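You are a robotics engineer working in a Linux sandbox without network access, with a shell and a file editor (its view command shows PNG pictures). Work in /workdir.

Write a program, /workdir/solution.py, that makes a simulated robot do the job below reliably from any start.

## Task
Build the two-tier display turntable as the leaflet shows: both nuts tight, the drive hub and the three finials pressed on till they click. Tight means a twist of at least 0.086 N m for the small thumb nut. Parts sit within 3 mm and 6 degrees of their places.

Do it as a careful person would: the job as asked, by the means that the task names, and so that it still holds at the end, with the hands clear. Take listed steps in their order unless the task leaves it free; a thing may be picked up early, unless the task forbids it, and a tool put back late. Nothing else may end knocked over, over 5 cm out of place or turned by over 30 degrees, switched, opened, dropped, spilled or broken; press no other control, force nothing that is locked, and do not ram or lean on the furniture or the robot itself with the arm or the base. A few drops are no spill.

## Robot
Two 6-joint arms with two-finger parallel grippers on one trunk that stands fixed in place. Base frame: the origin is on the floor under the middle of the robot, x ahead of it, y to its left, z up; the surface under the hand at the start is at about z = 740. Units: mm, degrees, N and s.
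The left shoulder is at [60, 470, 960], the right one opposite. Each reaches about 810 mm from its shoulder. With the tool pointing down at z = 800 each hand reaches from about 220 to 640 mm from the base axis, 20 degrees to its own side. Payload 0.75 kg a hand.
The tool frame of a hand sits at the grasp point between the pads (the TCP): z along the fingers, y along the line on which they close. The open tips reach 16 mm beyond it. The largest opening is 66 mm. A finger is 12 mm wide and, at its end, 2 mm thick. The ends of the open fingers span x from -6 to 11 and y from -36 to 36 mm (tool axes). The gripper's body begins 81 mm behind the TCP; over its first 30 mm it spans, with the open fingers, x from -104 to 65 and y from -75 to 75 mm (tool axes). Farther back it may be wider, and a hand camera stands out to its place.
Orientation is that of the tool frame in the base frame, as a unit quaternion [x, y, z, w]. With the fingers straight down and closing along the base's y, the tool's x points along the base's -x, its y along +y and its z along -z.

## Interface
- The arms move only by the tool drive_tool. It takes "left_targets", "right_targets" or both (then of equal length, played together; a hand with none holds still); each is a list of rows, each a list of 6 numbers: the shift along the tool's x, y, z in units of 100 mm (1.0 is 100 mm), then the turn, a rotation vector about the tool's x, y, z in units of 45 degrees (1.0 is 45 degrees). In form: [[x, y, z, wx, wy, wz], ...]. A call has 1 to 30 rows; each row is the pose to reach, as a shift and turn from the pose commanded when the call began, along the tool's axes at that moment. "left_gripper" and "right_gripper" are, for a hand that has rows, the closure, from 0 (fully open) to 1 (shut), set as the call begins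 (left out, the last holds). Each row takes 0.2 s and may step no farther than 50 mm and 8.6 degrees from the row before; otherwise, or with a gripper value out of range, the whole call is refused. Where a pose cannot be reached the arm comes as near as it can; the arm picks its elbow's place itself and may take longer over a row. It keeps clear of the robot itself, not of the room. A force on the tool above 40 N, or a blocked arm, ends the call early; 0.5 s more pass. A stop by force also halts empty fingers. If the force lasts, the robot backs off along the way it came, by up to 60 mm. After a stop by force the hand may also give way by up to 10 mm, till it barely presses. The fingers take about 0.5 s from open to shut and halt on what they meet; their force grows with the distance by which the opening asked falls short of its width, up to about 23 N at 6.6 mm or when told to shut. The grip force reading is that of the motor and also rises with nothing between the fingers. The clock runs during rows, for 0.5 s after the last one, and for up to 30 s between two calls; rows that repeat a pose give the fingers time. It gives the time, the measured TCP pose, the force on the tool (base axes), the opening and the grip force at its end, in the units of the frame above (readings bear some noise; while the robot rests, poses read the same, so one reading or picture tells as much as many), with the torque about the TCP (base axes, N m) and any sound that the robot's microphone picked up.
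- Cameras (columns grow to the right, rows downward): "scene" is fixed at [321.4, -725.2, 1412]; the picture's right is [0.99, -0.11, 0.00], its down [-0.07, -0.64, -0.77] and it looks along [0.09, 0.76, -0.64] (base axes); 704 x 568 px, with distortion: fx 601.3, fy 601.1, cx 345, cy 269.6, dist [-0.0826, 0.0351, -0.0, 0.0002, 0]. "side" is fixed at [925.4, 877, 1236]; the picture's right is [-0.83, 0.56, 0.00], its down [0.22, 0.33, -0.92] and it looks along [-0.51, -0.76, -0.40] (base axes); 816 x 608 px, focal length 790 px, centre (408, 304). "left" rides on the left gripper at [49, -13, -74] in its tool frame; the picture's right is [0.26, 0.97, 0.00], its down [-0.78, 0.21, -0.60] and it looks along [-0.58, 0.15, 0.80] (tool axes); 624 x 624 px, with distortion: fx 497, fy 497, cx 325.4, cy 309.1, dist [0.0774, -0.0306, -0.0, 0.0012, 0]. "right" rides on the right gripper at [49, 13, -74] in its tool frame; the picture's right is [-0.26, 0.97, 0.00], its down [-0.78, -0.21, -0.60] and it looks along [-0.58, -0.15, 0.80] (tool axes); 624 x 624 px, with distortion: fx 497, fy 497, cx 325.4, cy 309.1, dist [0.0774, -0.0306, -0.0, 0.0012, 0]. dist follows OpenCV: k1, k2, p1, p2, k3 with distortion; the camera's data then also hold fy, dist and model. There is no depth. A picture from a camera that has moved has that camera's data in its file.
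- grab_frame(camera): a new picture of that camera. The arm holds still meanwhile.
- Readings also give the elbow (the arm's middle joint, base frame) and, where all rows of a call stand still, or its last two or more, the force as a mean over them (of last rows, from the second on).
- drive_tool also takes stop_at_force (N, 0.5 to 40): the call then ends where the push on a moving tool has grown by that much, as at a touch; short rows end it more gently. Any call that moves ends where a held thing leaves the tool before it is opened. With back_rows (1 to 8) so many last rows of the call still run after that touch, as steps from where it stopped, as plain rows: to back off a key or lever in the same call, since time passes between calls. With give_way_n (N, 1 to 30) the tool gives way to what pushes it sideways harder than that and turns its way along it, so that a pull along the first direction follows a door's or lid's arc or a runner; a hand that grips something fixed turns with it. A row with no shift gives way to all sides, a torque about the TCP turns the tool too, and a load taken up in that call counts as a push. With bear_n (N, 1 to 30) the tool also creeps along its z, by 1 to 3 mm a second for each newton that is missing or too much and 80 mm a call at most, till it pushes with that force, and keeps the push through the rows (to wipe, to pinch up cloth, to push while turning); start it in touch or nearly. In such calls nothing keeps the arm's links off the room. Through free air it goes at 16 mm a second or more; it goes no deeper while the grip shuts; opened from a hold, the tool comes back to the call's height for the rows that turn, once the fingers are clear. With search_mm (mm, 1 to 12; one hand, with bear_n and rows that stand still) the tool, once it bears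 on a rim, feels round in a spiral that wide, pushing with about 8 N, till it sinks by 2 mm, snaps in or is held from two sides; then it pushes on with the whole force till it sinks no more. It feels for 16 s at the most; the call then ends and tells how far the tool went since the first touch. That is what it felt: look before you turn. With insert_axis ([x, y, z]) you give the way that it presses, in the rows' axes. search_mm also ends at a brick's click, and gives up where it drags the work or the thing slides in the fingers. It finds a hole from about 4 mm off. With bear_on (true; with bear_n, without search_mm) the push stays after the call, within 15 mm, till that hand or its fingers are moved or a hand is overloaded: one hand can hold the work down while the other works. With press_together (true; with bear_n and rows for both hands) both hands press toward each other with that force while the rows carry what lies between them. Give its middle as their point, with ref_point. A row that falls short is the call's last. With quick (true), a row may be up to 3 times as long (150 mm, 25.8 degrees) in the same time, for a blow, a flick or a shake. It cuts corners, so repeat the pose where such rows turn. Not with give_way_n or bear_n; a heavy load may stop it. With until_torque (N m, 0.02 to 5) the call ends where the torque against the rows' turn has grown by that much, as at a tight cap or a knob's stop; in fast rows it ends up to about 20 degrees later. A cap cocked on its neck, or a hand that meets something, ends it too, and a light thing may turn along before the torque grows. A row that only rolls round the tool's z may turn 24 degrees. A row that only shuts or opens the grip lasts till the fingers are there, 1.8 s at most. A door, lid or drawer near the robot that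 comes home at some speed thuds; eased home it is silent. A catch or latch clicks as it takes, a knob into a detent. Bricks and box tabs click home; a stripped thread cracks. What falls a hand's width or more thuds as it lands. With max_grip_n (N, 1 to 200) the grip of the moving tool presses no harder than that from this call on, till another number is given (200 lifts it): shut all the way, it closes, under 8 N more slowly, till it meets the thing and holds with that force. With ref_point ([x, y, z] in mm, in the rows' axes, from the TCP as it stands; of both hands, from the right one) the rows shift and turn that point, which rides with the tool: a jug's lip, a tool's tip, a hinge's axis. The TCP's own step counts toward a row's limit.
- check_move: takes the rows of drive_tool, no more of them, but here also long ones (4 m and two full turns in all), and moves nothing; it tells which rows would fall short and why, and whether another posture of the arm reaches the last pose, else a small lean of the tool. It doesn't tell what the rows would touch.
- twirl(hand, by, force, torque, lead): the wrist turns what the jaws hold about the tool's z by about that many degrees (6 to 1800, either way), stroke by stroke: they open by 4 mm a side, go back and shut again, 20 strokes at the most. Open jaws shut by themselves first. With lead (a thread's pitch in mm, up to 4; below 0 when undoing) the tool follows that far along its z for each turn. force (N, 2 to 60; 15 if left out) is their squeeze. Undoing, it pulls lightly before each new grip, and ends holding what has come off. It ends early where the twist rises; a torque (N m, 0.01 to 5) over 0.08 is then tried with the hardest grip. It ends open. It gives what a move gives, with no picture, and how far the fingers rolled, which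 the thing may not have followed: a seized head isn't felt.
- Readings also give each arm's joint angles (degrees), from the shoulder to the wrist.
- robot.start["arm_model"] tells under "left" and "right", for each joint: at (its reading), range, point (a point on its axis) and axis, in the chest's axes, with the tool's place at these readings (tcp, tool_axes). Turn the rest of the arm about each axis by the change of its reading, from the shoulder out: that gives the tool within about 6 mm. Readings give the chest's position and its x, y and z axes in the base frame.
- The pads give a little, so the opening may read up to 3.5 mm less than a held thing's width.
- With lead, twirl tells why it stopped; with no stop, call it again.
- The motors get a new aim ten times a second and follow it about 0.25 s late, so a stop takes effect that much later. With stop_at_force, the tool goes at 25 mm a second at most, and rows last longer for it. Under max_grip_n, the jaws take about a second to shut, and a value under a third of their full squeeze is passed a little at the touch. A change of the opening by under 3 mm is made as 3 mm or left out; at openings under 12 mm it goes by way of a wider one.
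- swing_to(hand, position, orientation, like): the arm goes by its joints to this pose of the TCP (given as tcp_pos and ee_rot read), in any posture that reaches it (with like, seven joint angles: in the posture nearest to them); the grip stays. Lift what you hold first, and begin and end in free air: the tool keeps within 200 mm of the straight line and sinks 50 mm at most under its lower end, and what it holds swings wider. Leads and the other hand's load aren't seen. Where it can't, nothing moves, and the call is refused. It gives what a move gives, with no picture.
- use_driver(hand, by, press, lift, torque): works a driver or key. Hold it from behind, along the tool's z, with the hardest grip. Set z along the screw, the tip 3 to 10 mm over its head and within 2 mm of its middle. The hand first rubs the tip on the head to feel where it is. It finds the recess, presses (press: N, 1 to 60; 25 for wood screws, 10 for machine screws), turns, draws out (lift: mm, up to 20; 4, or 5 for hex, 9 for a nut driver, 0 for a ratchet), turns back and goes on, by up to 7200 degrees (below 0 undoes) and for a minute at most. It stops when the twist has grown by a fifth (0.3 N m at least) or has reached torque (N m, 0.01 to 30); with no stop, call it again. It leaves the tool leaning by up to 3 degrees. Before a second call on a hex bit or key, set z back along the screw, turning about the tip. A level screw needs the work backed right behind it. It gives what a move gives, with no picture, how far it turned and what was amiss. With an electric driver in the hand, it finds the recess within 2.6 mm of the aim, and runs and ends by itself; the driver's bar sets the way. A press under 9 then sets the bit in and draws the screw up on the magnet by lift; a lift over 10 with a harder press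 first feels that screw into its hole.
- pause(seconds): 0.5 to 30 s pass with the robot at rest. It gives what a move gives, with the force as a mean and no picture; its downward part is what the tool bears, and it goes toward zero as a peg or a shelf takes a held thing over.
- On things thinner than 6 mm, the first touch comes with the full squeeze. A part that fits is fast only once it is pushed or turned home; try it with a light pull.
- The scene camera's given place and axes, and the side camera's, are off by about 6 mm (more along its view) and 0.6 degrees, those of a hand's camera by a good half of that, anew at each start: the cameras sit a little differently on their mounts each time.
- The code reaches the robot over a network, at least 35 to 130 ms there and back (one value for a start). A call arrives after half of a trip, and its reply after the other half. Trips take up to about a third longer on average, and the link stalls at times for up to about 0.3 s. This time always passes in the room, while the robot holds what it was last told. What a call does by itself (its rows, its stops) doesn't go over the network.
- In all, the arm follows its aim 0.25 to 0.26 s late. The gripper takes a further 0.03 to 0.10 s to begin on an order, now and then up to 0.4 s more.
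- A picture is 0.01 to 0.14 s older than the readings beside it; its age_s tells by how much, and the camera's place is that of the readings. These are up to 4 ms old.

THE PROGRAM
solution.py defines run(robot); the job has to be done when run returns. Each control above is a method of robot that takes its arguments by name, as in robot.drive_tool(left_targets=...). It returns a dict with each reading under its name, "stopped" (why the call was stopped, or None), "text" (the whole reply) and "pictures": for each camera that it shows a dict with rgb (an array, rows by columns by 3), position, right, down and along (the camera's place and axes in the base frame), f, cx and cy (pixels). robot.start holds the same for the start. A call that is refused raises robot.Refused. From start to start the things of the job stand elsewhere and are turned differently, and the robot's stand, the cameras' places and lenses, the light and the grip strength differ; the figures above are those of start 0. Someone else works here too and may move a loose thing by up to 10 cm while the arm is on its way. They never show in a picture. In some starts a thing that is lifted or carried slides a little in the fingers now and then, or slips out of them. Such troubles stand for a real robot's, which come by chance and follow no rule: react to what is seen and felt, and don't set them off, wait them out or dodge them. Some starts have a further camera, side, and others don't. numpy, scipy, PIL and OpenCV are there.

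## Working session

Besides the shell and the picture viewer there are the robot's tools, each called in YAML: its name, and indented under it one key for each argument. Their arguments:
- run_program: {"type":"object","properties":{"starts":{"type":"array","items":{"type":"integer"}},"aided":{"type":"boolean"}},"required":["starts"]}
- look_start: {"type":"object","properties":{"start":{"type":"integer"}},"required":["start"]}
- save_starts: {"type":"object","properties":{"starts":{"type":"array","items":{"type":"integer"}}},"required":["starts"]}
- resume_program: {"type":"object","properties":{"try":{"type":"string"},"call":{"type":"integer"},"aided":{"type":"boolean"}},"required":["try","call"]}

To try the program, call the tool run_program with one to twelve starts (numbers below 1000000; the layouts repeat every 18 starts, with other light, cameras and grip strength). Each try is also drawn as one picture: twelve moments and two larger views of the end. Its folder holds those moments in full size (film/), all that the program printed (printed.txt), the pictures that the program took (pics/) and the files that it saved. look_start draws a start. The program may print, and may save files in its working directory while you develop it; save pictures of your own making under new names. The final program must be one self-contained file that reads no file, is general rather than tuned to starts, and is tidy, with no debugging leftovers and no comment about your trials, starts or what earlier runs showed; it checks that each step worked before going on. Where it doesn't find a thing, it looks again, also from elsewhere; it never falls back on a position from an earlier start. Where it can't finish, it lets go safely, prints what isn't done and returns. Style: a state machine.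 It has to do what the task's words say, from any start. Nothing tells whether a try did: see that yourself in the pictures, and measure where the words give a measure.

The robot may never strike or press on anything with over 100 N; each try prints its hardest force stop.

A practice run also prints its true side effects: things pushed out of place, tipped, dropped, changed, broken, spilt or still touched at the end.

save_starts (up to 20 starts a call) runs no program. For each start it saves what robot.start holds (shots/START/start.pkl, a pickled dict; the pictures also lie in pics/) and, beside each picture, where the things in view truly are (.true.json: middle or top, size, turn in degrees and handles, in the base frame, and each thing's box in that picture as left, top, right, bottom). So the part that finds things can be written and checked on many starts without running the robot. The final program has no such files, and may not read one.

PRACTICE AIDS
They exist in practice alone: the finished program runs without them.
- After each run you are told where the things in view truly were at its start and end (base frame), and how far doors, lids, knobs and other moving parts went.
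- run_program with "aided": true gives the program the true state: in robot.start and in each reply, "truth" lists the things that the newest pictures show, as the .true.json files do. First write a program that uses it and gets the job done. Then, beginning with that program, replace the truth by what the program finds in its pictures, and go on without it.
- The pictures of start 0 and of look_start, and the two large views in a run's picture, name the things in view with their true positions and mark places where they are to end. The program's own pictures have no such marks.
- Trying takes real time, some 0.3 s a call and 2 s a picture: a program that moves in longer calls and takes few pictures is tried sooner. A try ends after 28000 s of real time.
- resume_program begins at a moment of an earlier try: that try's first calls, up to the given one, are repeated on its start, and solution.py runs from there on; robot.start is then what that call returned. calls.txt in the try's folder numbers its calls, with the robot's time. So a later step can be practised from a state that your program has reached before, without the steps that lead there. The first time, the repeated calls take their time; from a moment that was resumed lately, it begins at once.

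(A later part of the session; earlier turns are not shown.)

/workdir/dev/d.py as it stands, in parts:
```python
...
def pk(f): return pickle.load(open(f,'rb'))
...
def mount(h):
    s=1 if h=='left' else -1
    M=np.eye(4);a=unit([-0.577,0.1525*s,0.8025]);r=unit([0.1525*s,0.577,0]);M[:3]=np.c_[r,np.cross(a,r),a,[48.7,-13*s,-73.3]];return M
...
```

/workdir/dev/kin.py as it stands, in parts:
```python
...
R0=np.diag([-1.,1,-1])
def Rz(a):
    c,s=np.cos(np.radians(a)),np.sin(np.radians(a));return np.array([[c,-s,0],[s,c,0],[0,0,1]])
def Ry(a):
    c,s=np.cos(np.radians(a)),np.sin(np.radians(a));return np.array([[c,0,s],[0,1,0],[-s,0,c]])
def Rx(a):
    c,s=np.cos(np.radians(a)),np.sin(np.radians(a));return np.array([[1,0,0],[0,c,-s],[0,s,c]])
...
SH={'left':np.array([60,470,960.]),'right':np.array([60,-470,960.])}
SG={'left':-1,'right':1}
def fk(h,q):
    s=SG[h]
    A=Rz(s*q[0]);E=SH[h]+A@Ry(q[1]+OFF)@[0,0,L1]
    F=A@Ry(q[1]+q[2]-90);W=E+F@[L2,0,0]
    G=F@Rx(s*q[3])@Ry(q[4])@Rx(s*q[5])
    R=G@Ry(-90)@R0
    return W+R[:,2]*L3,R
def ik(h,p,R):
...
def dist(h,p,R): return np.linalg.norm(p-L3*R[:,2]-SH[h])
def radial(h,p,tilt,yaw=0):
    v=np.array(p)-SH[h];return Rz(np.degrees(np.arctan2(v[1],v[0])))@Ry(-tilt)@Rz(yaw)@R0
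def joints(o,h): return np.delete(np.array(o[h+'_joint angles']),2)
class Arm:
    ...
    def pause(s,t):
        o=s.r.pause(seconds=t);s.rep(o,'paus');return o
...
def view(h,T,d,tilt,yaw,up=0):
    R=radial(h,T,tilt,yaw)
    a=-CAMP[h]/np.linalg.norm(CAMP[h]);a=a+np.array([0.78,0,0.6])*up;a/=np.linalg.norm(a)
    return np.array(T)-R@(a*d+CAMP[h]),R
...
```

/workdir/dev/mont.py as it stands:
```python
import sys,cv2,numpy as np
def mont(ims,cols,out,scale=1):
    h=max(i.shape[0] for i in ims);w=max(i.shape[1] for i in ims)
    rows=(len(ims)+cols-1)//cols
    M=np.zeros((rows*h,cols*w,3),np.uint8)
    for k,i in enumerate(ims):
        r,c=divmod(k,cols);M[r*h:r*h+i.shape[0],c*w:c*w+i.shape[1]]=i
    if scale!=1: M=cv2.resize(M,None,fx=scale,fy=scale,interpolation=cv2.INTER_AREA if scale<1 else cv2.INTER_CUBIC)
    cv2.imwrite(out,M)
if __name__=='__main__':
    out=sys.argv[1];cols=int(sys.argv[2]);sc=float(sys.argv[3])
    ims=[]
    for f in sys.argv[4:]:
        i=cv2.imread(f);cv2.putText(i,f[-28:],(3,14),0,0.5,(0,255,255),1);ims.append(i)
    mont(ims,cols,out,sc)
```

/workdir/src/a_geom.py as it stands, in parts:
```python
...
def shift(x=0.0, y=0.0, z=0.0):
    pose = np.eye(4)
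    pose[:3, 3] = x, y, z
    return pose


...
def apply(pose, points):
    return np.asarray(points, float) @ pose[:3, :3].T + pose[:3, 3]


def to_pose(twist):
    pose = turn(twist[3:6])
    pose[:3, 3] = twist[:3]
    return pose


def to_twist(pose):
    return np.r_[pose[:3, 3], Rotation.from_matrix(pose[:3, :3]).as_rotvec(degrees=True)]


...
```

```bash
cd /workdir; cat > dev/an4.py <<'E'
from d import *
import kin
from scipy.optimize import least_squares
th,O,M=pk('dev/base1.pkl')
def FK(h,q):
    p,R=kin.fk(h,q);T=np.eye(4);T[:3,:3]=R;T[:3,3]=p;return T
def IK(h,T): return kin.ik(h,T[:3,3],T[:3,:3])
def frames(h,q):
    s=kin.SG[h];S=kin.SH[h]
    A=kin.Rz(s*q[0]);E=S+A@kin.Ry(q[1]+kin.OFF)@[0,0,kin.L1];F=A@kin.Ry(q[1]+q[2]-90);W=E+F@[kin.L2,0,0]
    G=F@kin.Rx(s*q[3]);H=G@kin.Ry(q[4])
    return [S,S,E,W,W,W],[s*UP,A[:,1],A[:,1],s*F[:,0],G[:,1],s*H[:,0]]
def tau(h,q):
    P,Ax=frames(h,q);T=FK(h,q)
    ms=[(0.8,P[1]+0.7*(P[2]-P[1]),1),(0.75,P[2]+0.6*(P[3]-P[2]),2),(0.8,apply(T,[12,0,-115]),5)]
    return np.array([sum(np.cross(c-P[j],[0,0,-9.81*m])@Ax[j] for m,c,l in ms if l>=j)/1000 for j in range(6)])
rows=[]
for h,read,cmd,given,cam,sc,info in O:
    q=IK(h,given@inv(mount(h)));qc=kin.ik(h,*cmd)
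    rows.append(dict(h=h,q=q,qc=qc,cam=cam,tau=tau(h,q),qr=kin.joints(read,h)))
if __name__=='__main__':
  print(np.abs(np.array([r['q']-r['qr'] for r in rows])).max(0))
  def model(x,mode):
    B=shift(485,92,760)@to_pose(np.r_[x[0:3],0,0,x[3]]);out=[];D=[]
    for r in rows:
        k=4+(r['h']=='right')*30;y=x[k:k+30]
        d=y[:6]+(mode>0)*y[6:12]*r['tau']+(mode>1)*y[12:18]*np.tanh(r['tau']/0.02)
        Mm=M[r['h']]@to_pose(y[24:30])
        e=to_twist(inv(FK(r['h'],r['q']+d)@Mm)@B@r['cam']);out.append(e*[1,1,1,3,3,3])
        D.append(IK(r['h'],B@r['cam']@inv(Mm))-r['q'])
    return np.array(out),np.array(D)
  for mode in(0,1,2):
    pri=np.r_[[.01]*4,np.tile(np.r_[[.05]*24,[.3]*3,[1]*3],2)]
    s=least_squares(lambda x:np.r_[model(x,mode)[0].ravel(),x*pri],np.zeros(64))
    e,D=model(s.x,mode);print('mode',mode,'rms',e.std(0)/[1,1,1,3,3,3],'B',s.x[:4]);print(s.x[4:].reshape(2,5,6))
  for i,(r,d) in enumerate(zip(rows,D)): print(i,r['h'][0],'true-read',d,'read-cmd',r['q']-r['qc'],'tau',r['tau'][1:])
E
python dev/an4.py
```

```text
[0.13 0.38 0.53 0.35 0.29 0.32]
mode 0 rms [0.18 0.19 0.15 0.04 0.03 0.03] B [ 6.69 -0.57  0.6  -0.19]
[[[ 0.66  0.03  0.17 -2.14 -0.83 -0.57]
  [-0.    0.   -0.   -0.   -0.    0.  ]
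  [-0.    0.   -0.    0.    0.    0.  ]
  [ 0.    0.   -0.   -0.   -0.    0.  ]
  [ 0.08  0.28 -0.85  0.32  0.01  0.  ]]

 [[ 0.42  0.01 -0.05 -0.77 -1.03 -0.92]
  [-0.   -0.   -0.   -0.    0.    0.  ]
  [ 0.    0.    0.   -0.    0.    0.  ]
  [-0.   -0.   -0.    0.   -0.   -0.  ]
  [-0.1  -0.18 -1.55  0.19  0.03  0.03]]]
mode 1 rms [0.17 0.19 0.15 0.04 0.03 0.02] B [ 6.71 -0.15  0.42 -0.16]
[[[ 0.63 -0.15  0.3  -2.14 -0.83 -0.58]
  [ 0.    0.01 -0.02  0.16  0.15  1.11]
  [ 0.   -0.    0.   -0.   -0.    0.  ]
  [-0.    0.    0.   -0.   -0.   -0.  ]
  [ 0.11 -0.09 -0.44  0.33  0.01 -0.  ]]

 [[ 0.43  0.35 -0.16 -0.77 -1.03 -0.91]
  [-0.   -0.03 -0.01 -1.08  0.3   1.57]
  [ 0.   -0.   -0.    0.   -0.    0.  ]
  [ 0.    0.    0.   -0.    0.   -0.  ]
  [-0.02  0.03 -1.66  0.15  0.06  0.04]]]
mode 2 rms [0.17 0.19 0.15 0.04 0.03 0.03] B [ 6.72 -0.16  0.4  -0.16]
[[[ 0.63 -0.07  0.15 -2.14 -0.83 -0.57]
  [-0.    0.01 -0.02 -0.18  0.1  -0.18]
  [ 0.   -0.07  0.15  0.02  0.01  0.04]
  [-0.   -0.    0.   -0.   -0.    0.  ]
  [ 0.1  -0.09 -0.45  0.33  0.01 -0.  ]]

 [[ 0.43  0.18 -0.08 -0.77 -0.52 -0.9 ]
  [-0.   -0.03 -0.01 -0.62  0.3   0.2 ]
  [ 0.    0.18 -0.08 -0.04 -0.49  0.06]
  [-0.    0.   -0.    0.    0.   -0.  ]
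  [ 0.    0.05 -1.63  0.13  0.08  0.05]]]
0 l true-read [ 0.6  -0.08  0.28 -2.18 -0.85 -0.53] read-cmd [ 0.11  1.41 -0.17 -0.11  0.28  0.38] tau [ 7.47  3.28 -0.01  0.15 -0.  ]
1 l true-read [ 0.63 -0.03  0.18 -2.17 -0.75 -0.55] read-cmd [-0.03 -0.62  0.39  0.27 -0.14 -0.15] tau [ 7.98  3.46 -0.04  0.06 -0.01]
2 l true-read [ 0.63 -0.06  0.19 -2.09 -0.76 -0.62] read-cmd [-0.17  1.77 -0.67  0.   -0.02 -0.05] tau [ 7.19  3.63 -0.04  0.06 -0.01]
3 l true-read [ 0.66 -0.06  0.26 -2.14 -0.86 -0.56] read-cmd [-0.02 -0.67  0.79  0.42 -0.45 -0.14] tau [ 7.83  3.6   0.05 -0.02  0.  ]
4 l true-read [ 0.65 -0.05  0.26 -2.14 -0.85 -0.54] read-cmd [-0.   -0.48 -0.57  0.44  0.37 -0.51] tau [7.8  3.51 0.05 0.01 0.01]
5 l true-read [ 0.61 -0.04  0.2  -2.31 -0.73 -0.41] read-cmd [ 0.24  1.57 -0.6  -0.17  0.34  0.55] tau [6.83 3.24 0.07 0.25 0.04]
6 l true-read [ 0.69 -0.05  0.17 -2.14 -0.75 -0.54] read-cmd [ 0.21 -0.46  0.16 -0.03 -0.03 -0.37] tau [ 7.66  3.61  0.08 -0.03  0.  ]
7 l true-read [ 0.63 -0.12  0.35 -2.14 -0.9  -0.57] read-cmd [-0.28 -0.75  0.45  0.4   0.13 -0.69] tau [ 8.35  3.55 -0.02 -0.01 -0.  ]
8 l true-read [ 0.61 -0.07  0.25 -2.19 -0.83 -0.56] read-cmd [-0.11  1.84 -0.79  0.41  0.61 -0.38] tau [ 7.2   3.38 -0.03  0.13 -0.01]
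9 l true-read [ 0.6  -0.12  0.27 -2.18 -0.78 -0.57] read-cmd [-0.35  1.64 -0.21  0.32 -0.18 -0.54] tau [ 6.09  3.54 -0.04  0.23 -0.03]
10 l true-read [ 0.63 -0.13  0.38 -2.15 -0.96 -0.62] read-cmd [-0.06 -0.69  1.03  0.32 -0.56 -0.24] tau [ 8.95  3.57 -0.07 -0.03 -0.  ]
11 l true-read [ 0.67 -0.01  0.17 -2.2  -0.77 -0.56] read-cmd [-0.44  0.03  0.28  0.19 -0.41 -0.66] tau [ 9.04  3.66 -0.08 -0.01 -0.  ]
12 l true-read [ 0.61 -0.07  0.29 -2.2  -0.89 -0.5 ] read-cmd [-0.35  1.39 -0.33  0.77  0.49 -1.01] tau [ 6.63  3.32 -0.02  0.13 -0.01]
13 l true-read [ 0.7  -0.13  0.35 -2.14 -0.9  -0.56] read-cmd [ 0.04 -0.45  0.08  0.51  0.09  0.03] tau [ 8.46  3.56  0.05 -0.12 -0.  ]
14 l true-read [ 0.64 -0.06  0.23 -2.34 -0.78 -0.38] read-cmd [ 0.2   1.26 -0.6  -0.02  0.72  0.28] tau [6.88 3.38 0.07 0.24 0.03]
15 l true-read [ 0.63 -0.12  0.34 -2.23 -0.86 -0.45] read-cmd [-0.23 -0.97  0.42  0.37  0.35 -0.44] tau [6.94 3.39 0.06 0.17 0.02]
16 l true-read [ 0.64  0.08 -0.01 -2.1  -0.59 -0.61] read-cmd [-0.22 -0.51  0.3   0.32 -0.19  0.21] tau [ 9.24  3.64  0.09 -0.01 -0.  ]
17 l true-read [ 0.64 -0.03  0.24 -2.15 -0.87 -0.57] read-cmd [-0.19  2.03 -0.35  0.17  0.19 -0.37] tau [ 9.03  3.48  0.02 -0.1  -0.  ]
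18 l true-read [ 0.7  -0.02  0.19 -2.23 -0.78 -0.52] read-cmd [-0.11  1.49 -0.06  0.34  0.08 -0.09] tau [ 7.72  3.71 -0.07  0.1  -0.02]
19 l true-read [ 0.73  0.05  0.08 -2.27 -0.74 -0.54] read-cmd [ 0.32 -0.2  -0.36 -0.05  0.29  0.35] tau [ 8.69  3.72 -0.08  0.04 -0.01]
20 l true-read [ 0.62 -0.08  0.26 -2.16 -0.81 -0.58] read-cmd [-0.11  2.03 -0.8   0.36  0.33 -0.11] tau [ 8.34  3.45 -0.06 -0.   -0.01]
21 l true-read [ 0.61 -0.18  0.5  -2.11 -1.01 -0.65] read-cmd [-0.38 -0.52  0.22  0.29 -0.05  0.02] tau [ 8.97  3.54  0.03 -0.09 -0.  ]
22 l true-read [ 0.63 -0.11  0.34 -2.37 -0.87 -0.31] read-cmd [ 0.09  1.42 -0.49  0.01  0.43 -0.11] tau [6.86 3.15 0.06 0.26 0.04]
23 l true-read [ 0.7  -0.07  0.23 -2.3  -0.8  -0.36] read-cmd [-0.24  1.44  0.52  0.69 -0.3  -1.08] tau [6.07 3.48 0.06 0.18 0.03]
24 l true-read [ 0.54 -0.04  0.23 -2.11 -0.84 -0.65] read-cmd [-0.26  0.73  0.23  0.94  0.04 -0.88] tau [ 5.49  3.2  -0.01  0.23 -0.01]
25 l true-read [ 0.66 -0.08  0.32 -2.15 -0.94 -0.54] read-cmd [ 0.06 -0.79  0.58  0.35 -0.07 -0.06] tau [6.87 3.59 0.04 0.03 0.01]
26 l true-read [ 0.62 -0.1   0.32 -2.14 -0.91 -0.59] read-cmd [-0.03 -0.61  0.39  0.1   0.02 -0.03] tau [ 8.37  3.51 -0.01 -0.01 -0.  ]
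27 l true-read [ 0.64 -0.    0.11 -2.1  -0.73 -0.62] read-cmd [-0.18 -0.14 -0.29  0.03  0.13 -0.29] tau [ 8.87  3.57 -0.04 -0.11  0.  ]
28 l true-read [ 0.65  0.01  0.13 -2.12 -0.73 -0.58] read-cmd [ 0.01  1.82 -0.39  0.22  0.29  0.06] tau [ 8.51  3.54  0.06 -0.08 -0.  ]
29 l true-read [ 0.61 -0.01  0.14 -2.14 -0.79 -0.59] read-cmd [-0.28  1.89 -0.48  0.33  0.38 -0.28] tau [ 8.16  3.47 -0.02 -0.03 -0.  ]
30 l true-read [ 0.63 -0.02  0.18 -2.16 -0.73 -0.56] read-cmd [ 0.11 -0.65  0.5   0.36  0.17  0.04] tau [8.31 3.49 0.07 0.02 0.01]
31 l true-read [ 0.64  0.05  0.04 -2.11 -0.69 -0.62] read-cmd [-0.3  -1.1   1.21  0.3  -0.41 -0.47] tau [ 9.1   3.51  0.06 -0.16 -0.01]
32 l true-read [ 0.61 -0.03  0.17 -2.15 -0.77 -0.6 ] read-cmd [-0.29  1.9  -0.64  0.57  0.56 -0.57] tau [ 8.02  3.48 -0.05  0.02 -0.01]
33 l true-read [ 0.64 -0.14  0.42 -2.09 -0.94 -0.64] read-cmd [-0.07 -0.31 -0.24  0.31  0.31 -0.17] tau [ 9.11  3.53  0.06 -0.14 -0.01]
34 l true-read [ 0.64 -0.05  0.23 -2.35 -0.86 -0.34] read-cmd [ 0.09  1.14 -0.49  0.95  0.58 -0.72] tau [5.2  3.3  0.04 0.23 0.03]
35 l true-read [ 0.65 -0.1   0.33 -2.14 -0.87 -0.54] read-cmd [-0.03 -0.57  0.18  0.11 -0.22 -0.26] tau [7.16 3.58 0.05 0.03 0.01]
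36 l true-read [ 0.61  0.01  0.16 -2.14 -0.84 -0.58] read-cmd [-0.09 -0.56  0.36  0.14  0.02 -0.4 ] tau [ 8.74  3.44 -0.   -0.09 -0.  ]
37 l true-read [ 0.64 -0.06  0.27 -2.12 -0.88 -0.56] read-cmd [-0.1  -0.31 -0.03  0.16  0.15 -0.21] tau [ 8.76  3.44 -0.   -0.09 -0.  ]
38 l true-read [ 0.63 -0.08  0.29 -2.15 -0.89 -0.54] read-cmd [-0.04 -0.3  -0.03  0.18  0.14 -0.11] tau [ 8.76  3.44 -0.   -0.09 -0.  ]
39 l true-read [ 0.63  0.    0.19 -2.17 -0.85 -0.54] read-cmd [-0.29 -0.38  0.06  0.19  0.11 -0.37] tau [ 8.76  3.44 -0.   -0.09 -0.  ]
40 l true-read [ 0.61  0.01  0.14 -2.15 -0.81 -0.56] read-cmd [-0.34 -0.38  0.09  0.19  0.1  -0.46] tau [ 8.76  3.44 -0.   -0.09 -0.  ]
41 l true-read [ 0.61 -0.06  0.28 -2.13 -0.87 -0.58] read-cmd [-0.31 -0.34 -0.    0.17  0.14 -0.38] tau [ 8.76  3.44 -0.   -0.09 -0.  ]
42 l true-read [ 0.6  -0.06  0.29 -2.13 -0.88 -0.59] read-cmd [ 0.09 -0.32 -0.03  0.17  0.15 -0.  ] tau [ 8.76  3.44 -0.   -0.09 -0.  ]
43 l true-read [ 0.61 -0.08  0.31 -2.12 -0.89 -0.59] read-cmd [ 0.08 -0.99  1.08  0.18 -0.34 -0.01] tau [ 8.86  3.47 -0.   -0.09 -0.  ]
44 l true-read [ 0.61 -0.06  0.28 -2.13 -0.85 -0.59] read-cmd [ 0.07  0.99 -0.29  0.17  0.31 -0.01] tau [ 8.81  3.41 -0.   -0.11 -0.  ]
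45 l true-read [ 0.62 -0.04  0.22 -2.15 -0.8  -0.57] read-cmd [ 0.06  1.71 -0.01  0.18  0.14 -0.04] tau [ 8.68  3.35 -0.   -0.12 -0.  ]
46 l true-read [ 0.61 -0.01  0.19 -2.13 -0.82 -0.59] read-cmd [ 0.07 -0.19  0.47  0.17  0.04 -0.01] tau [ 8.75  3.43 -0.   -0.1  -0.  ]
47 l true-read [ 0.63 -0.02  0.19 -2.15 -0.82 -0.57] read-cmd [ 0.04  1.11  1.08  0.18 -0.52 -0.04] tau [ 8.75  3.43 -0.   -0.11 -0.  ]
48 l true-read [ 0.61 -0.04  0.24 -2.14 -0.85 -0.58] read-cmd [ 0.07 -0.17  0.07  0.17  0.06 -0.02] tau [ 8.76  3.44 -0.   -0.09 -0.  ]
49 l true-read [ 0.6  -0.04  0.26 -2.15 -0.87 -0.57] read-cmd [ 0.08 -0.17  0.06  0.22  0.07  0.21] tau [ 8.76  3.44  0.   -0.09 -0.  ]
50 l true-read [ 0.61 -0.06  0.25 -2.13 -0.86 -0.58] read-cmd [ 0.04 -0.15  0.07  0.19  0.06 -0.68] tau [ 8.77  3.44 -0.   -0.09 -0.  ]
51 l true-read [ 0.61 -0.04  0.22 -2.13 -0.83 -0.6 ] read-cmd [ 0.03 -0.17  0.09  0.21  0.05 -0.23] tau [ 8.76  3.44 -0.01 -0.09 -0.  ]
52 l true-read [ 0.64 -0.05  0.26 -2.16 -0.87 -0.56] read-cmd [ 0.   -0.16 -0.01  0.24  0.22  0.27] tau [ 8.77  3.44 -0.   -0.09 -0.  ]
53 r true-read [ 0.45  0.09 -0.1  -0.8  -0.98 -0.91] read-cmd [ 0.04 -0.59  0.61 -0.8   0.52  0.83] tau [ 7.88  3.77 -0.01  0.25 -0.02]
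54 r true-read [ 0.45  0.1  -0.1  -0.73 -1.02 -0.93] read-cmd [ 0.39  0.12 -0.57 -1.17  0.51  0.48] tau [ 8.78  3.86 -0.03  0.23 -0.03]
55 r true-read [ 0.39  0.25 -0.44 -0.7  -0.83 -0.98] read-cmd [-0.06  0.45 -0.95 -0.55  0.63  0.54] tau [ 8.93  3.76 -0.01  0.09 -0.  ]
56 r true-read [ 0.42  0.14 -0.2  -0.74 -0.93 -0.93] read-cmd [-0.02  1.89 -0.62 -0.59  0.91  0.11] tau [ 8.54  3.64 -0.02  0.24 -0.02]
57 r true-read [ 0.48  0.12 -0.16 -0.83 -1.01 -0.85] read-cmd [-0.03 -0.35  0.44 -1.1  -0.08  0.06] tau [ 8.89  3.81 -0.05  0.27 -0.04]
58 r true-read [ 0.45  0.12 -0.17 -0.84 -0.94 -0.86] read-cmd [ 0.22  2.17 -0.88 -0.99  0.49  0.82] tau [8.48 3.71 0.04 0.16 0.01]
59 r true-read [ 0.41  0.2  -0.38 -0.66 -0.83 -1.01] read-cmd [-0.17 -0.39  0.59 -0.63 -0.07 -0.06] tau [ 8.89  3.85 -0.04  0.17 -0.02]
60 r true-read [ 0.42  0.15 -0.18 -0.79 -0.96 -0.9 ] read-cmd [ 0.12  1.94 -0.99 -1.15  1.2   0.66] tau [ 7.87  3.54  0.01  0.24 -0.  ]
61 r true-read [ 0.44  0.09 -0.1  -0.8  -0.98 -0.9 ] read-cmd [ 0.03 -0.03 -0.3  -1.05  0.64  0.25] tau [ 8.56  3.74 -0.02  0.27 -0.02]
62 r true-read [ 0.45  0.17 -0.21 -0.85 -0.96 -0.83] read-cmd [ 0.06  2.41 -0.99 -0.88  0.09  0.55] tau [8.2  3.68 0.03 0.17 0.01]
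63 r true-read [ 0.43  0.12 -0.17 -0.72 -0.96 -0.95] read-cmd [ 0.08  0.07 -0.17 -0.75  0.21  0.21] tau [ 8.79  3.8  -0.03  0.21 -0.02]
64 r true-read [ 0.45  0.15 -0.22 -0.75 -0.89 -0.93] read-cmd [ 0.08  2.44 -0.8  -0.61  0.33  0.16] tau [ 8.63  3.78 -0.03  0.22 -0.02]
65 r true-read [ 0.45  0.14 -0.23 -0.72 -0.88 -0.98] read-cmd [ 0.02  2.27 -0.5  -1.26  0.35  0.85] tau [ 8.53  3.72 -0.03  0.24 -0.03]
66 r true-read [ 0.44  0.13 -0.14 -0.85 -0.98 -0.84] read-cmd [ 0.14  2.36 -0.85 -1.43  0.45  1.09] tau [ 7.89  3.48  0.01  0.27 -0.  ]
67 r true-read [ 0.41  0.09 -0.15 -0.76 -0.95 -0.95] read-cmd [-0.06 -0.09  0.07 -0.63  0.06  0.15] tau [ 9.    3.77  0.01  0.2  -0.  ]
68 r true-read [ 0.45  0.2  -0.25 -0.85 -0.88 -0.86] read-cmd [ 0.06  2.01 -0.98 -1.04  0.68  0.78] tau [6.99 3.53 0.02 0.24 0.  ]
```

```bash
cd /workdir; cat > dev/an5.py <<'E'
from an4 import *
def jac(h,q):
    P,Ax=frames(h,q);p=FK(h,q)[:3,3]
    return np.array([np.r_[np.cross(a,p-c)/1000,a] for c,a in zip(P,Ax)]).T
if __name__=='__main__':
  for h in('left','right'):
    X=[];Y=[];G=[]
    for r,o in zip(rows,O):
        if r['h']!=h: continue
        W=np.r_[o[1][h+'_contact_force'],o[1][h+'_wrist_torque']]
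        Y.append(jac(h,r['q']).T@W);X.append(np.radians(r['q']-r['qc']));G.append(r['tau'])
    X,Y,G=map(np.array,(X,Y,G))
    for j in range(6):
        A=np.c_[X[:,j],G[:,j],np.ones(len(X))];c,*_=np.linalg.lstsq(A,Y[:,j],rcond=None);print(h,j,c,'res',(A@c-Y[:,j]).std().round(3),'range',Y[:,j].min().round(2),Y[:,j].max().round(2))
    if h=='left':
        for i in range(len(X)): print(i,np.degrees(X[i]),Y[i],rows[i]['q']-rows[i-1]['q'])
E
python dev/an5.py
```

```text
left 0 [56.31  0.    0.09] res 0.318 range -0.73 0.95
left 1 [-26.03  -0.11   1.65] res 1.193 range -1.83 2.91
left 2 [256.31  10.19 -34.94] res 2.407 range -5.15 5.03
left 3 [ 5.05  0.23 -0.05] res 0.12 range -0.19 0.33
left 4 [-211.64   -5.17    0.86] res 2.104 range -4.35 4.01
left 5 [ 1.13 -0.89 -0.  ] res 0.035 range -0.1 0.06
0 [ 0.11  1.41 -0.17 -0.11  0.28  0.38] [ 0.21  0.18 -3.4   0.   -2.   -0.01] [-13.21   8.35  -3.29   3.32   3.35   5.56]
1 [-0.03 -0.62  0.39  0.27 -0.14 -0.15] [-0.73  1.08  3.71 -0.18  2.19  0.01] [  0.16   4.05 -13.38   1.14  18.02  20.06]
2 [-0.17  1.77 -0.67  0.   -0.02 -0.05] [-0.63  0.31 -3.39 -0.19 -2.84  0.02] [  3.54 -11.23   2.74  -1.28   9.19   5.24]
3 [-0.02 -0.67  0.79  0.42 -0.45 -0.14] [0.26 2.02 4.56 0.05 2.66 0.02] [ -6.94   7.72 -11.44   1.99  11.04 -75.57]
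4 [-0.   -0.48 -0.57  0.44  0.37 -0.51] [ 0.2  -1.83 -1.61  0.   -0.29 -0.03] [ -0.06   0.67   6.77  -0.03 -10.35   2.62]
5 [ 0.24  1.57 -0.6  -0.17  0.34  0.55] [ 0.11  0.48 -3.33 -0.02 -1.9  -0.05] [ -1.31  -8.08  25.89   1.24 -32.56 -55.46]
6 [ 0.21 -0.46  0.16 -0.03 -0.03 -0.37] [-0.35  1.81  4.42 -0.19  2.63 -0.02] [ -0.34   5.23 -32.18  -1.65  47.08  35.34]
7 [-0.28 -0.75  0.45  0.4   0.13 -0.69] [-0.01  0.52  3.04 -0.11  2.5  -0.05] [  4.21   9.41  -3.26   0.09 -11.83  68.59]
8 [-0.11  1.84 -0.79  0.41  0.61 -0.38] [ 0.23  0.41 -3.45  0.08 -2.19  0.01] [  0.99 -12.02  25.36  -1.47 -24.22  17.21]
9 [-0.35  1.64 -0.21  0.32 -0.18 -0.54] [-0.14  0.24 -3.44 -0.09 -1.99  0.02] [  3.8  -13.44  11.12  -3.93  -3.7   31.32]
10 [-0.06 -0.69  1.03  0.32 -0.56 -0.24] [ 0.35  1.17  4.39  0.04  3.46 -0.01] [ -5.24  34.39 -48.08   5.53  35.27 -10.6 ]
11 [-0.44  0.03  0.28  0.19 -0.41 -0.66] [-0.47  2.84  4.85 -0.08  3.39 -0.02] [ 1.87 -0.05 -8.34 -0.23  8.1  10.49]
12 [-0.35  1.39 -0.33  0.77  0.49 -1.01] [ 0.53 -0.02 -3.36  0.02 -1.91 -0.07] [ -0.   -26.57  52.76  -1.22 -41.3  -36.07]
13 [ 0.04 -0.45  0.08  0.51  0.09  0.03] [-0.09  1.84  4.5   0.01  3.35  0.03] [ -4.8   19.14 -49.47   1.68  52.17 -60.03]
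14 [ 0.2   1.26 -0.6  -0.02  0.72  0.28] [-0.01  0.06 -3.53 -0.07 -1.97 -0.06] [ -2.98 -17.05  49.1    1.7  -57.59 -51.79]
15 [-0.23 -0.97  0.42  0.37  0.35 -0.44] [ 0.17 -0.21  2.16 -0.06  1.6  -0.08] [ 2.23  0.55 -3.1  -1.25  5.38 30.26]
16 [-0.22 -0.51  0.3   0.32 -0.19  0.21] [-0.46  2.69  5.03 -0.07  3.69  0.05] [  1.2   27.89 -49.75  -0.68  43.09 -44.36]
17 [-0.19  2.03 -0.35  0.17  0.19 -0.37] [-0.31 -1.06 -5.15 -0.07 -4.35 -0.02] [ 2.73 -0.88  6.87 -0.1  -7.53 87.47]
18 [-0.11  1.49 -0.06  0.34  0.08 -0.09] [-0.55 -0.23 -3.91 -0.19 -2.84  0.  ] [  5.   -21.85  19.44  -1.37  -9.29  85.48]
19 [ 0.32 -0.2  -0.36 -0.05  0.29  0.35] [ 0.41  1.54  4.53  0.1   3.55 -0.02] [ -2.32  12.36 -20.66   0.63  12.78  -1.31]
20 [-0.11  2.03 -0.8   0.36  0.33 -0.11] [ 0.18 -0.59 -4.45  0.02 -3.16 -0.01] [ -3.    -1.07  18.96   0.63 -17.23 -28.96]
21 [-0.38 -0.52  0.22  0.29 -0.05  0.02] [-0.54  2.13  4.87 -0.1   3.56  0.05] [ -0.27   8.46 -18.9    0.25  16.11 -61.77]
22 [ 0.09  1.42 -0.49  0.01  0.43 -0.11] [ 0.17  0.91 -2.84 -0.02 -1.55 -0.06] [ -2.05 -23.1   51.48   1.15 -53.76 -49.79]
23 [-0.24  1.44  0.52  0.69 -0.3  -1.08] [0.17 2.91 1.81 0.   0.03 0.  ] [ -4.93 -11.83  -0.28   1.47  19.21  -1.02]
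24 [-0.26  0.73  0.23  0.94  0.04 -0.88] [-0.46  0.48 -3.08 -0.11 -1.54  0.02] [ 11.64  -3.    12.99  -7.84 -19.19  95.12]
25 [ 0.06 -0.79  0.58  0.35 -0.07 -0.06] [0.24 1.2  4.03 0.15 2.3  0.03] [ -7.11  10.1  -31.44   5.26  39.04 -52.67]
26 [-0.03 -0.61  0.39  0.1   0.02 -0.03] [-0.26  1.19  4.02 -0.19  2.65 -0.06] [  3.79  18.91 -16.89  -0.45   1.04  37.6 ]
27 [-0.18 -0.14 -0.29  0.03  0.13 -0.29] [-0.03  2.06  4.89 -0.07  4.01 -0.05] [  0.14   6.72 -23.68   0.28  25.83  17.12]
28 [ 0.01  1.82 -0.39  0.22  0.29  0.06] [ 0.18 -0.97 -4.71  0.16 -3.67  0.05] [ -3.6   -5.1   15.39   0.06 -10.95 -69.29]
29 [-0.28  1.89 -0.48  0.33  0.38 -0.28] [-0.08  0.24 -3.68  0.05 -2.91  0.03] [  2.24  -4.01  11.56  -0.2  -13.68  58.26]
30 [ 0.11 -0.65  0.5   0.36  0.17  0.04] [0.65 1.64 4.28 0.28 2.8  0.03] [ -2.11   1.83  -0.1    0.39  -2.15 -77.09]
31 [-0.3  -1.1   1.21  0.3  -0.41 -0.47] [-0.4   2.55  4.93 -0.15  3.99 -0.06] [  0.54  12.28 -31.35  -0.19  32.89  16.51]
32 [-0.29  1.9  -0.64  0.57  0.56 -0.57] [-0.32 -0.64 -4.28 -0.05 -2.9   0.04] [  3.55 -16.1   35.56  -0.28 -36.2   83.58]
33 [-0.07 -0.31 -0.24  0.31  0.31 -0.17] [-0.28  2.62  4.66 -0.18  3.96  0.06] [ -3.43  16.13 -40.29   0.32  38.43 -78.05]
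34 [ 0.09  1.14 -0.49  0.95  0.58 -0.72] [ 0.41  0.72 -2.97  0.17 -1.64  0.03] [ -2.9  -44.39  82.39   3.19 -69.56 -12.94]
35 [-0.03 -0.57  0.18  0.11 -0.22 -0.26] [-0.29  0.97  3.68 -0.18  2.18 -0.02] [  4.64  16.89 -35.21  -3.25  34.44  17.04]
36 [-0.09 -0.56  0.36  0.14  0.02 -0.4 ] [ 0.18  1.71  4.37 -0.08  2.95 -0.1 ] [ -1.52  22.52 -21.57  -0.05   8.26  35.55]
37 [-0.1  -0.31 -0.03  0.16  0.15 -0.21] [ 0.5   1.38  4.22  0.12  3.05 -0.02] [-0.43  0.24 -0.38  0.02  0.13 -0.23]
38 [-0.04 -0.3  -0.03  0.18  0.14 -0.11] [-0.   -0.48  0.7  -0.04  0.94  0.02] [-0.36  0.02 -0.01  0.02 -0.   -0.32]
39 [-0.29 -0.38  0.06  0.19  0.11 -0.37] [-0.23  0.77  2.61 -0.18  1.9  -0.04] [ 0.17 -0.08  0.09  0.01 -0.04  0.16]
40 [-0.34 -0.38  0.09  0.19  0.1  -0.46] [-0.4  -1.81 -2.19 -0.18 -1.    0.01] [ 0.38  0.    0.04 -0.   -0.01  0.34]
41 [-0.31 -0.34 -0.    0.17  0.14 -0.38] [-0.27 -1.23 -0.94 -0.18 -0.21 -0.03] [ 0.45  0.05 -0.11 -0.02  0.05  0.5 ]
42 [ 0.09 -0.32 -0.03  0.17  0.15 -0.  ] [ 0.73 -0.23  0.83  0.2   0.84  0.01] [-0.03  0.01 -0.01 -0.    0.01 -0.05]
43 [ 0.08 -0.99  1.08  0.18 -0.34 -0.01] [ 0.37  1.64  4.52  0.06  3.23 -0.  ] [-0.01  1.3  -2.63  0.01  1.28 -0.01]
44 [ 0.07  0.99 -0.29  0.17  0.31 -0.01] [ 0.95 -0.8  -3.2   0.33 -2.35  0.04] [-0.    0.02  2.37 -0.01 -1.13  0.  ]
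45 [ 0.06  1.71 -0.01  0.18  0.14 -0.04] [ 0.39 -0.72 -4.47  0.07 -3.4  -0.04] [-0.01 -1.13  3.78  0.01 -1.81 -0.02]
46 [ 0.07 -0.19  0.47  0.17  0.04 -0.01] [ 0.03  1.94  3.8  -0.11  2.33 -0.05] [ 0.01 -0.06 -3.01 -0.01  1.55  0.02]
47 [ 0.04  1.11  1.08  0.18 -0.52 -0.04] [ 0.22  2.54  1.49  0.01 -0.03  0.01] [-0.03 -0.   -0.89  0.01  2.25 -0.03]
48 [ 0.07 -0.17  0.07  0.17  0.06 -0.02] [ 0.32 -1.77 -2.45  0.03 -1.22 -0.03] [ 0.02  0.03  0.48 -0.01 -2.23  0.02]
49 [ 0.08 -0.17  0.06  0.22  0.07  0.21] [ 0.1  -0.8   0.1  -0.05  0.48  0.01] [ 0.01  0.01 -0.01  0.05  0.01 -2.77]
50 [ 0.04 -0.15  0.07  0.19  0.06 -0.68] [ 0.07  0.24  1.26 -0.04  0.9  -0.03] [-0.04  0.02  0.01 -0.02 -0.01  2.11]
51 [ 0.03 -0.17  0.09  0.21  0.05 -0.23] [-0.08 -0.3   0.84 -0.11  0.81 -0.05] [-0.01 -0.02  0.02  0.02 -0.01  3.45]
52 [ 0.   -0.16 -0.01  0.24  0.22  0.27] [ 0.05  1.74  4.28 -0.02  2.86  0.02] [-0.02  0.01 -0.1   0.03  0.17 -2.5 ]
right 0 [-16.53   0.    -0.02] res 0.421 range -0.97 0.58
right 1 [-28.48   0.46  -2.5 ] res 0.645 range -0.76 2.82
right 2 [164.21  18.21 -66.07] res 2.65 range -4.68 5.14
right 3 [ 7.32 -0.41  0.12] res 0.071 range -0.1 0.25
right 4 [-158.9    -9.23    3.5 ] res 2.663 range -3.21 3.95
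right 5 [ 3.58  0.03 -0.03] res 0.042 range -0.1 0.07
```

```bash
cd /workdir; cat > solution.py <<'E'
import sys; sys.path.insert(0,'/workdir/dev')
from kin import *
def run(robot):
    log=[]
    def rec(o,tag,q):
        log.append((tag,np.array(q),{k:v for k,v in o.items() if k not in('pictures',)}))
    L=Arm(robot,'left')
    for k,(P,tilt,yaw) in enumerate((([600,60,960],50,0),([600,-40,930],45,0))):
        p,R=view('left',[800,90,880],260+0*k,40,180*0+35,0.25)
        print(p,dist('left',p,R))
        break
    rng=np.random.default_rng(1)
    for P in([470,110,860],[330,330,860]):
        P=np.array(P,float);R=radial('left',P,0)
        o=robot.swing_to(hand='left',position=list(P),orientation=list(Rot.from_matrix(R).as_quat()));print(o['text'])
        q0=ik('left',P,R);rec(o,'swing',q0);p=P;q=q0.copy()
        for t in(0.5,0.5,1,2): rec(robot.pause(seconds=t),'pause',q)
        def go(qn,n=1):
            nonlocal p,R,q
            pn,Rn=fk('left',qn);d=R.T@(pn-p);w=Rot.from_matrix(R.T@Rn).as_rotvec(degrees=True)
            o=robot.drive_tool(left_targets=[list(d*(i+1)/n/100)+list(w*(i+1)/n/45) for i in range(n)]);p,R,q=pn,Rn,qn;rec(o,f'go{n}',q)
        D=np.array([0.15,0.45,0.35,0.4,0.25,0.4])
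        for s in [1]*6+[-1]*12+[1]*6:
            go(q+s*D*[1,1,1,1,1,1])
        for i in range(22):
            go(q0+rng.uniform(-1,1,6)*D*5,int(rng.choice([2,2,5])))
            rec(robot.pause(seconds=0.5),'pause',q)
            if i%4==0: rec(robot.pause(seconds=1.5),'pause',q)
    pickle.dump(log,open('log.pkl','wb'))
    for k,(P,R) in enumerate((([560,130,1000],Rz(0)@Ry(-35)@R0),([600,180,960],Rz(-10)@Ry(-45)@R0),([560,100,930],Rz(0)@Ry(-50)@R0))):
        o=robot.swing_to(hand='left',position=P,orientation=list(Rot.from_matrix(R).as_quat()));robot.pause(seconds=1)
        pickle.dump(robot.grab_frame(camera='left')['pictures']['left'],open(f'leaf_{k}.pkl','wb'))
E
```

```text
(no output)
```

run_program:
  starts: [1]

```text
start 1: the program ran to its end; ended at 191 s after 167 calls; force stops 0; side effects: none; picture: runs/008_start1/film.png
truly, at the start (base frame, mm): green gear motor middle [310.0, 14.0, 767.0], turned 179.0 degrees; roller bracket middle [357.0, 77.0, 766.0], turned 162.0 degrees; orange roller middle [365.0, -65.0, 762.0], turned 6.0 degrees; roller bracket middle [295.0, 329.0, 766.0], turned -164.0 degrees; orange roller middle [365.0, -123.0, 762.0], turned 6.0 degrees; roller bracket middle [296.0, 425.0, 766.0], turned -82.0 degrees; orange roller middle [365.0, -181.0, 762.0], turned 6.0 degrees; roller bracket middle [344.0, 252.0, 766.0], turned -143.0 degrees; orange roller middle [365.0, -239.0, 762.0], turned 6.0 degrees; black platter middle [517.0, 432.0, 767.0], turned -13.0 degrees; pillar middle [505.0, -60.0, 788.0], turned -90.0 degrees; pillar middle [505.0, -110.0, 788.0], turned -90.0 degrees; pillar middle [505.0, -160.0, 788.0], turned -90.0 degrees; white upper tier middle [595.0, -220.0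, 771.0], turned -90.0 degrees; small thumb nut middle [436.0, -326.0, 755.0], turned -45.0 degrees; small thumb nut middle [543.0, -317.0, 755.0], turned -23.0 degrees
truly, at the end (base frame, mm): green gear motor middle [310.0, 14.0, 767.0], turned 179.0 degrees; roller bracket middle [357.0, 77.0, 766.0], turned 162.0 degrees; orange roller middle [365.0, -65.0, 762.0], turned 6.0 degrees; roller bracket middle [295.0, 329.0, 766.0], turned -164.0 degrees; orange roller middle [365.0, -123.0, 762.0], turned 6.0 degrees; roller bracket middle [296.0, 425.0, 766.0], turned -82.0 degrees; orange roller middle [365.0, -181.0, 762.0], turned 6.0 degrees; roller bracket middle [344.0, 252.0, 766.0], turned -143.0 degrees; orange roller middle [365.0, -239.0, 762.0], turned 6.0 degrees; black platter middle [517.0, 432.0, 767.0], turned -13.0 degrees; pillar middle [505.0, -60.0, 788.0], turned -90.0 degrees; pillar middle [505.0, -110.0, 788.0], turned -90.0 degrees; pillar middle [505.0, -160.0, 788.0], turned -90.0 degrees; white upper tier middle [595.0, -220.0, 771.0], turned -90.0 degrees; small thumb nut middle [436.0, -326.0, 755.0], turned -45.0 degrees; small thumb nut middle [543.0, -317.0, 755.0], turned -23.0 degrees
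[672.77971413 109.45888172 997.2158651 ] 613.1170894654954
t: 1.5
left_tcp_pos: [465.3, 112.5, 853.3]
left_ee_rot: [0.35, 0.937, 0.004, -0.011]
left_contact_force: [-11.2, 9.2, 1.2]
left_wrist_torque: [0.2, 0.18, 0.01]
left_grip_width: 65.9
left_grip_force: 0.0
left_joint angles: [41.4, 45.2, 0.0, 59.5, 0.0, 76.7, 0.4]
left_elbow: [251.0, 300.8, 1128.9]
right_tcp_pos: [445.4, -263.7, 989.2]
right_ee_rot: [-0.002, 1.0, -0.004, -0.005]
right_contact_force: [-2.3, -1.2, -2.1]
right_wrist_torque: [0.23, -0.27, 0.0]
right_grip_width: 65.9
right_grip_force: 0.0
right_joint angles: [28.2, 16.6, 0.0, 81.3, -0.1, 82.9, 28.0]
right_elbow: [186.0, -402.0, 1230.1]
chest position: [0.1, -0.0, 959.8]
chest axes: [[1.0, 0.0, 0.0], [0.0, 1.0, 0.0], [0.0, 0.0, 1.0]]
t: 92.8
left_tcp_pos: [327.2, 331.0, 851.1]
left_ee_rot: [0.239, 0.971, 0.005, -0.015]
left_contact_force: [7.4, -5.0, -3.9]
left_wrist_torque: [0.15, 0.18, -0.05]
left_grip_width: 65.9
left_grip_force: 0.1
left_joint angles: [27.5, 5.2, 0.0, 127.3, -0.1, 49.4, -0.2]
left_elbow: [137.1, 430.1, 1253.3]
right_tcp_pos: [445.3, -263.4, 989.2]
right_ee_rot: [-0.002, 1.0, -0.004, -0.005]
right_contact_force: [-3.6, -2.7, -1.6]
right_wrist_torque: [0.18, -0.22, 0.04]
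right_grip_width: 65.9
right_grip_force: 0.0
right_joint angles: [28.2, 16.6, 0.0, 81.3, -0.1, 82.9, 28.0]
right_elbow: [186.0, -402.0, 1230.1]
chest position: [0.1, -0.0, 959.8]
chest axes: [[1.0, 0.0, 0.0], [0.0, 1.0, 0.0], [0.0, 0.0, 1.0]]
```

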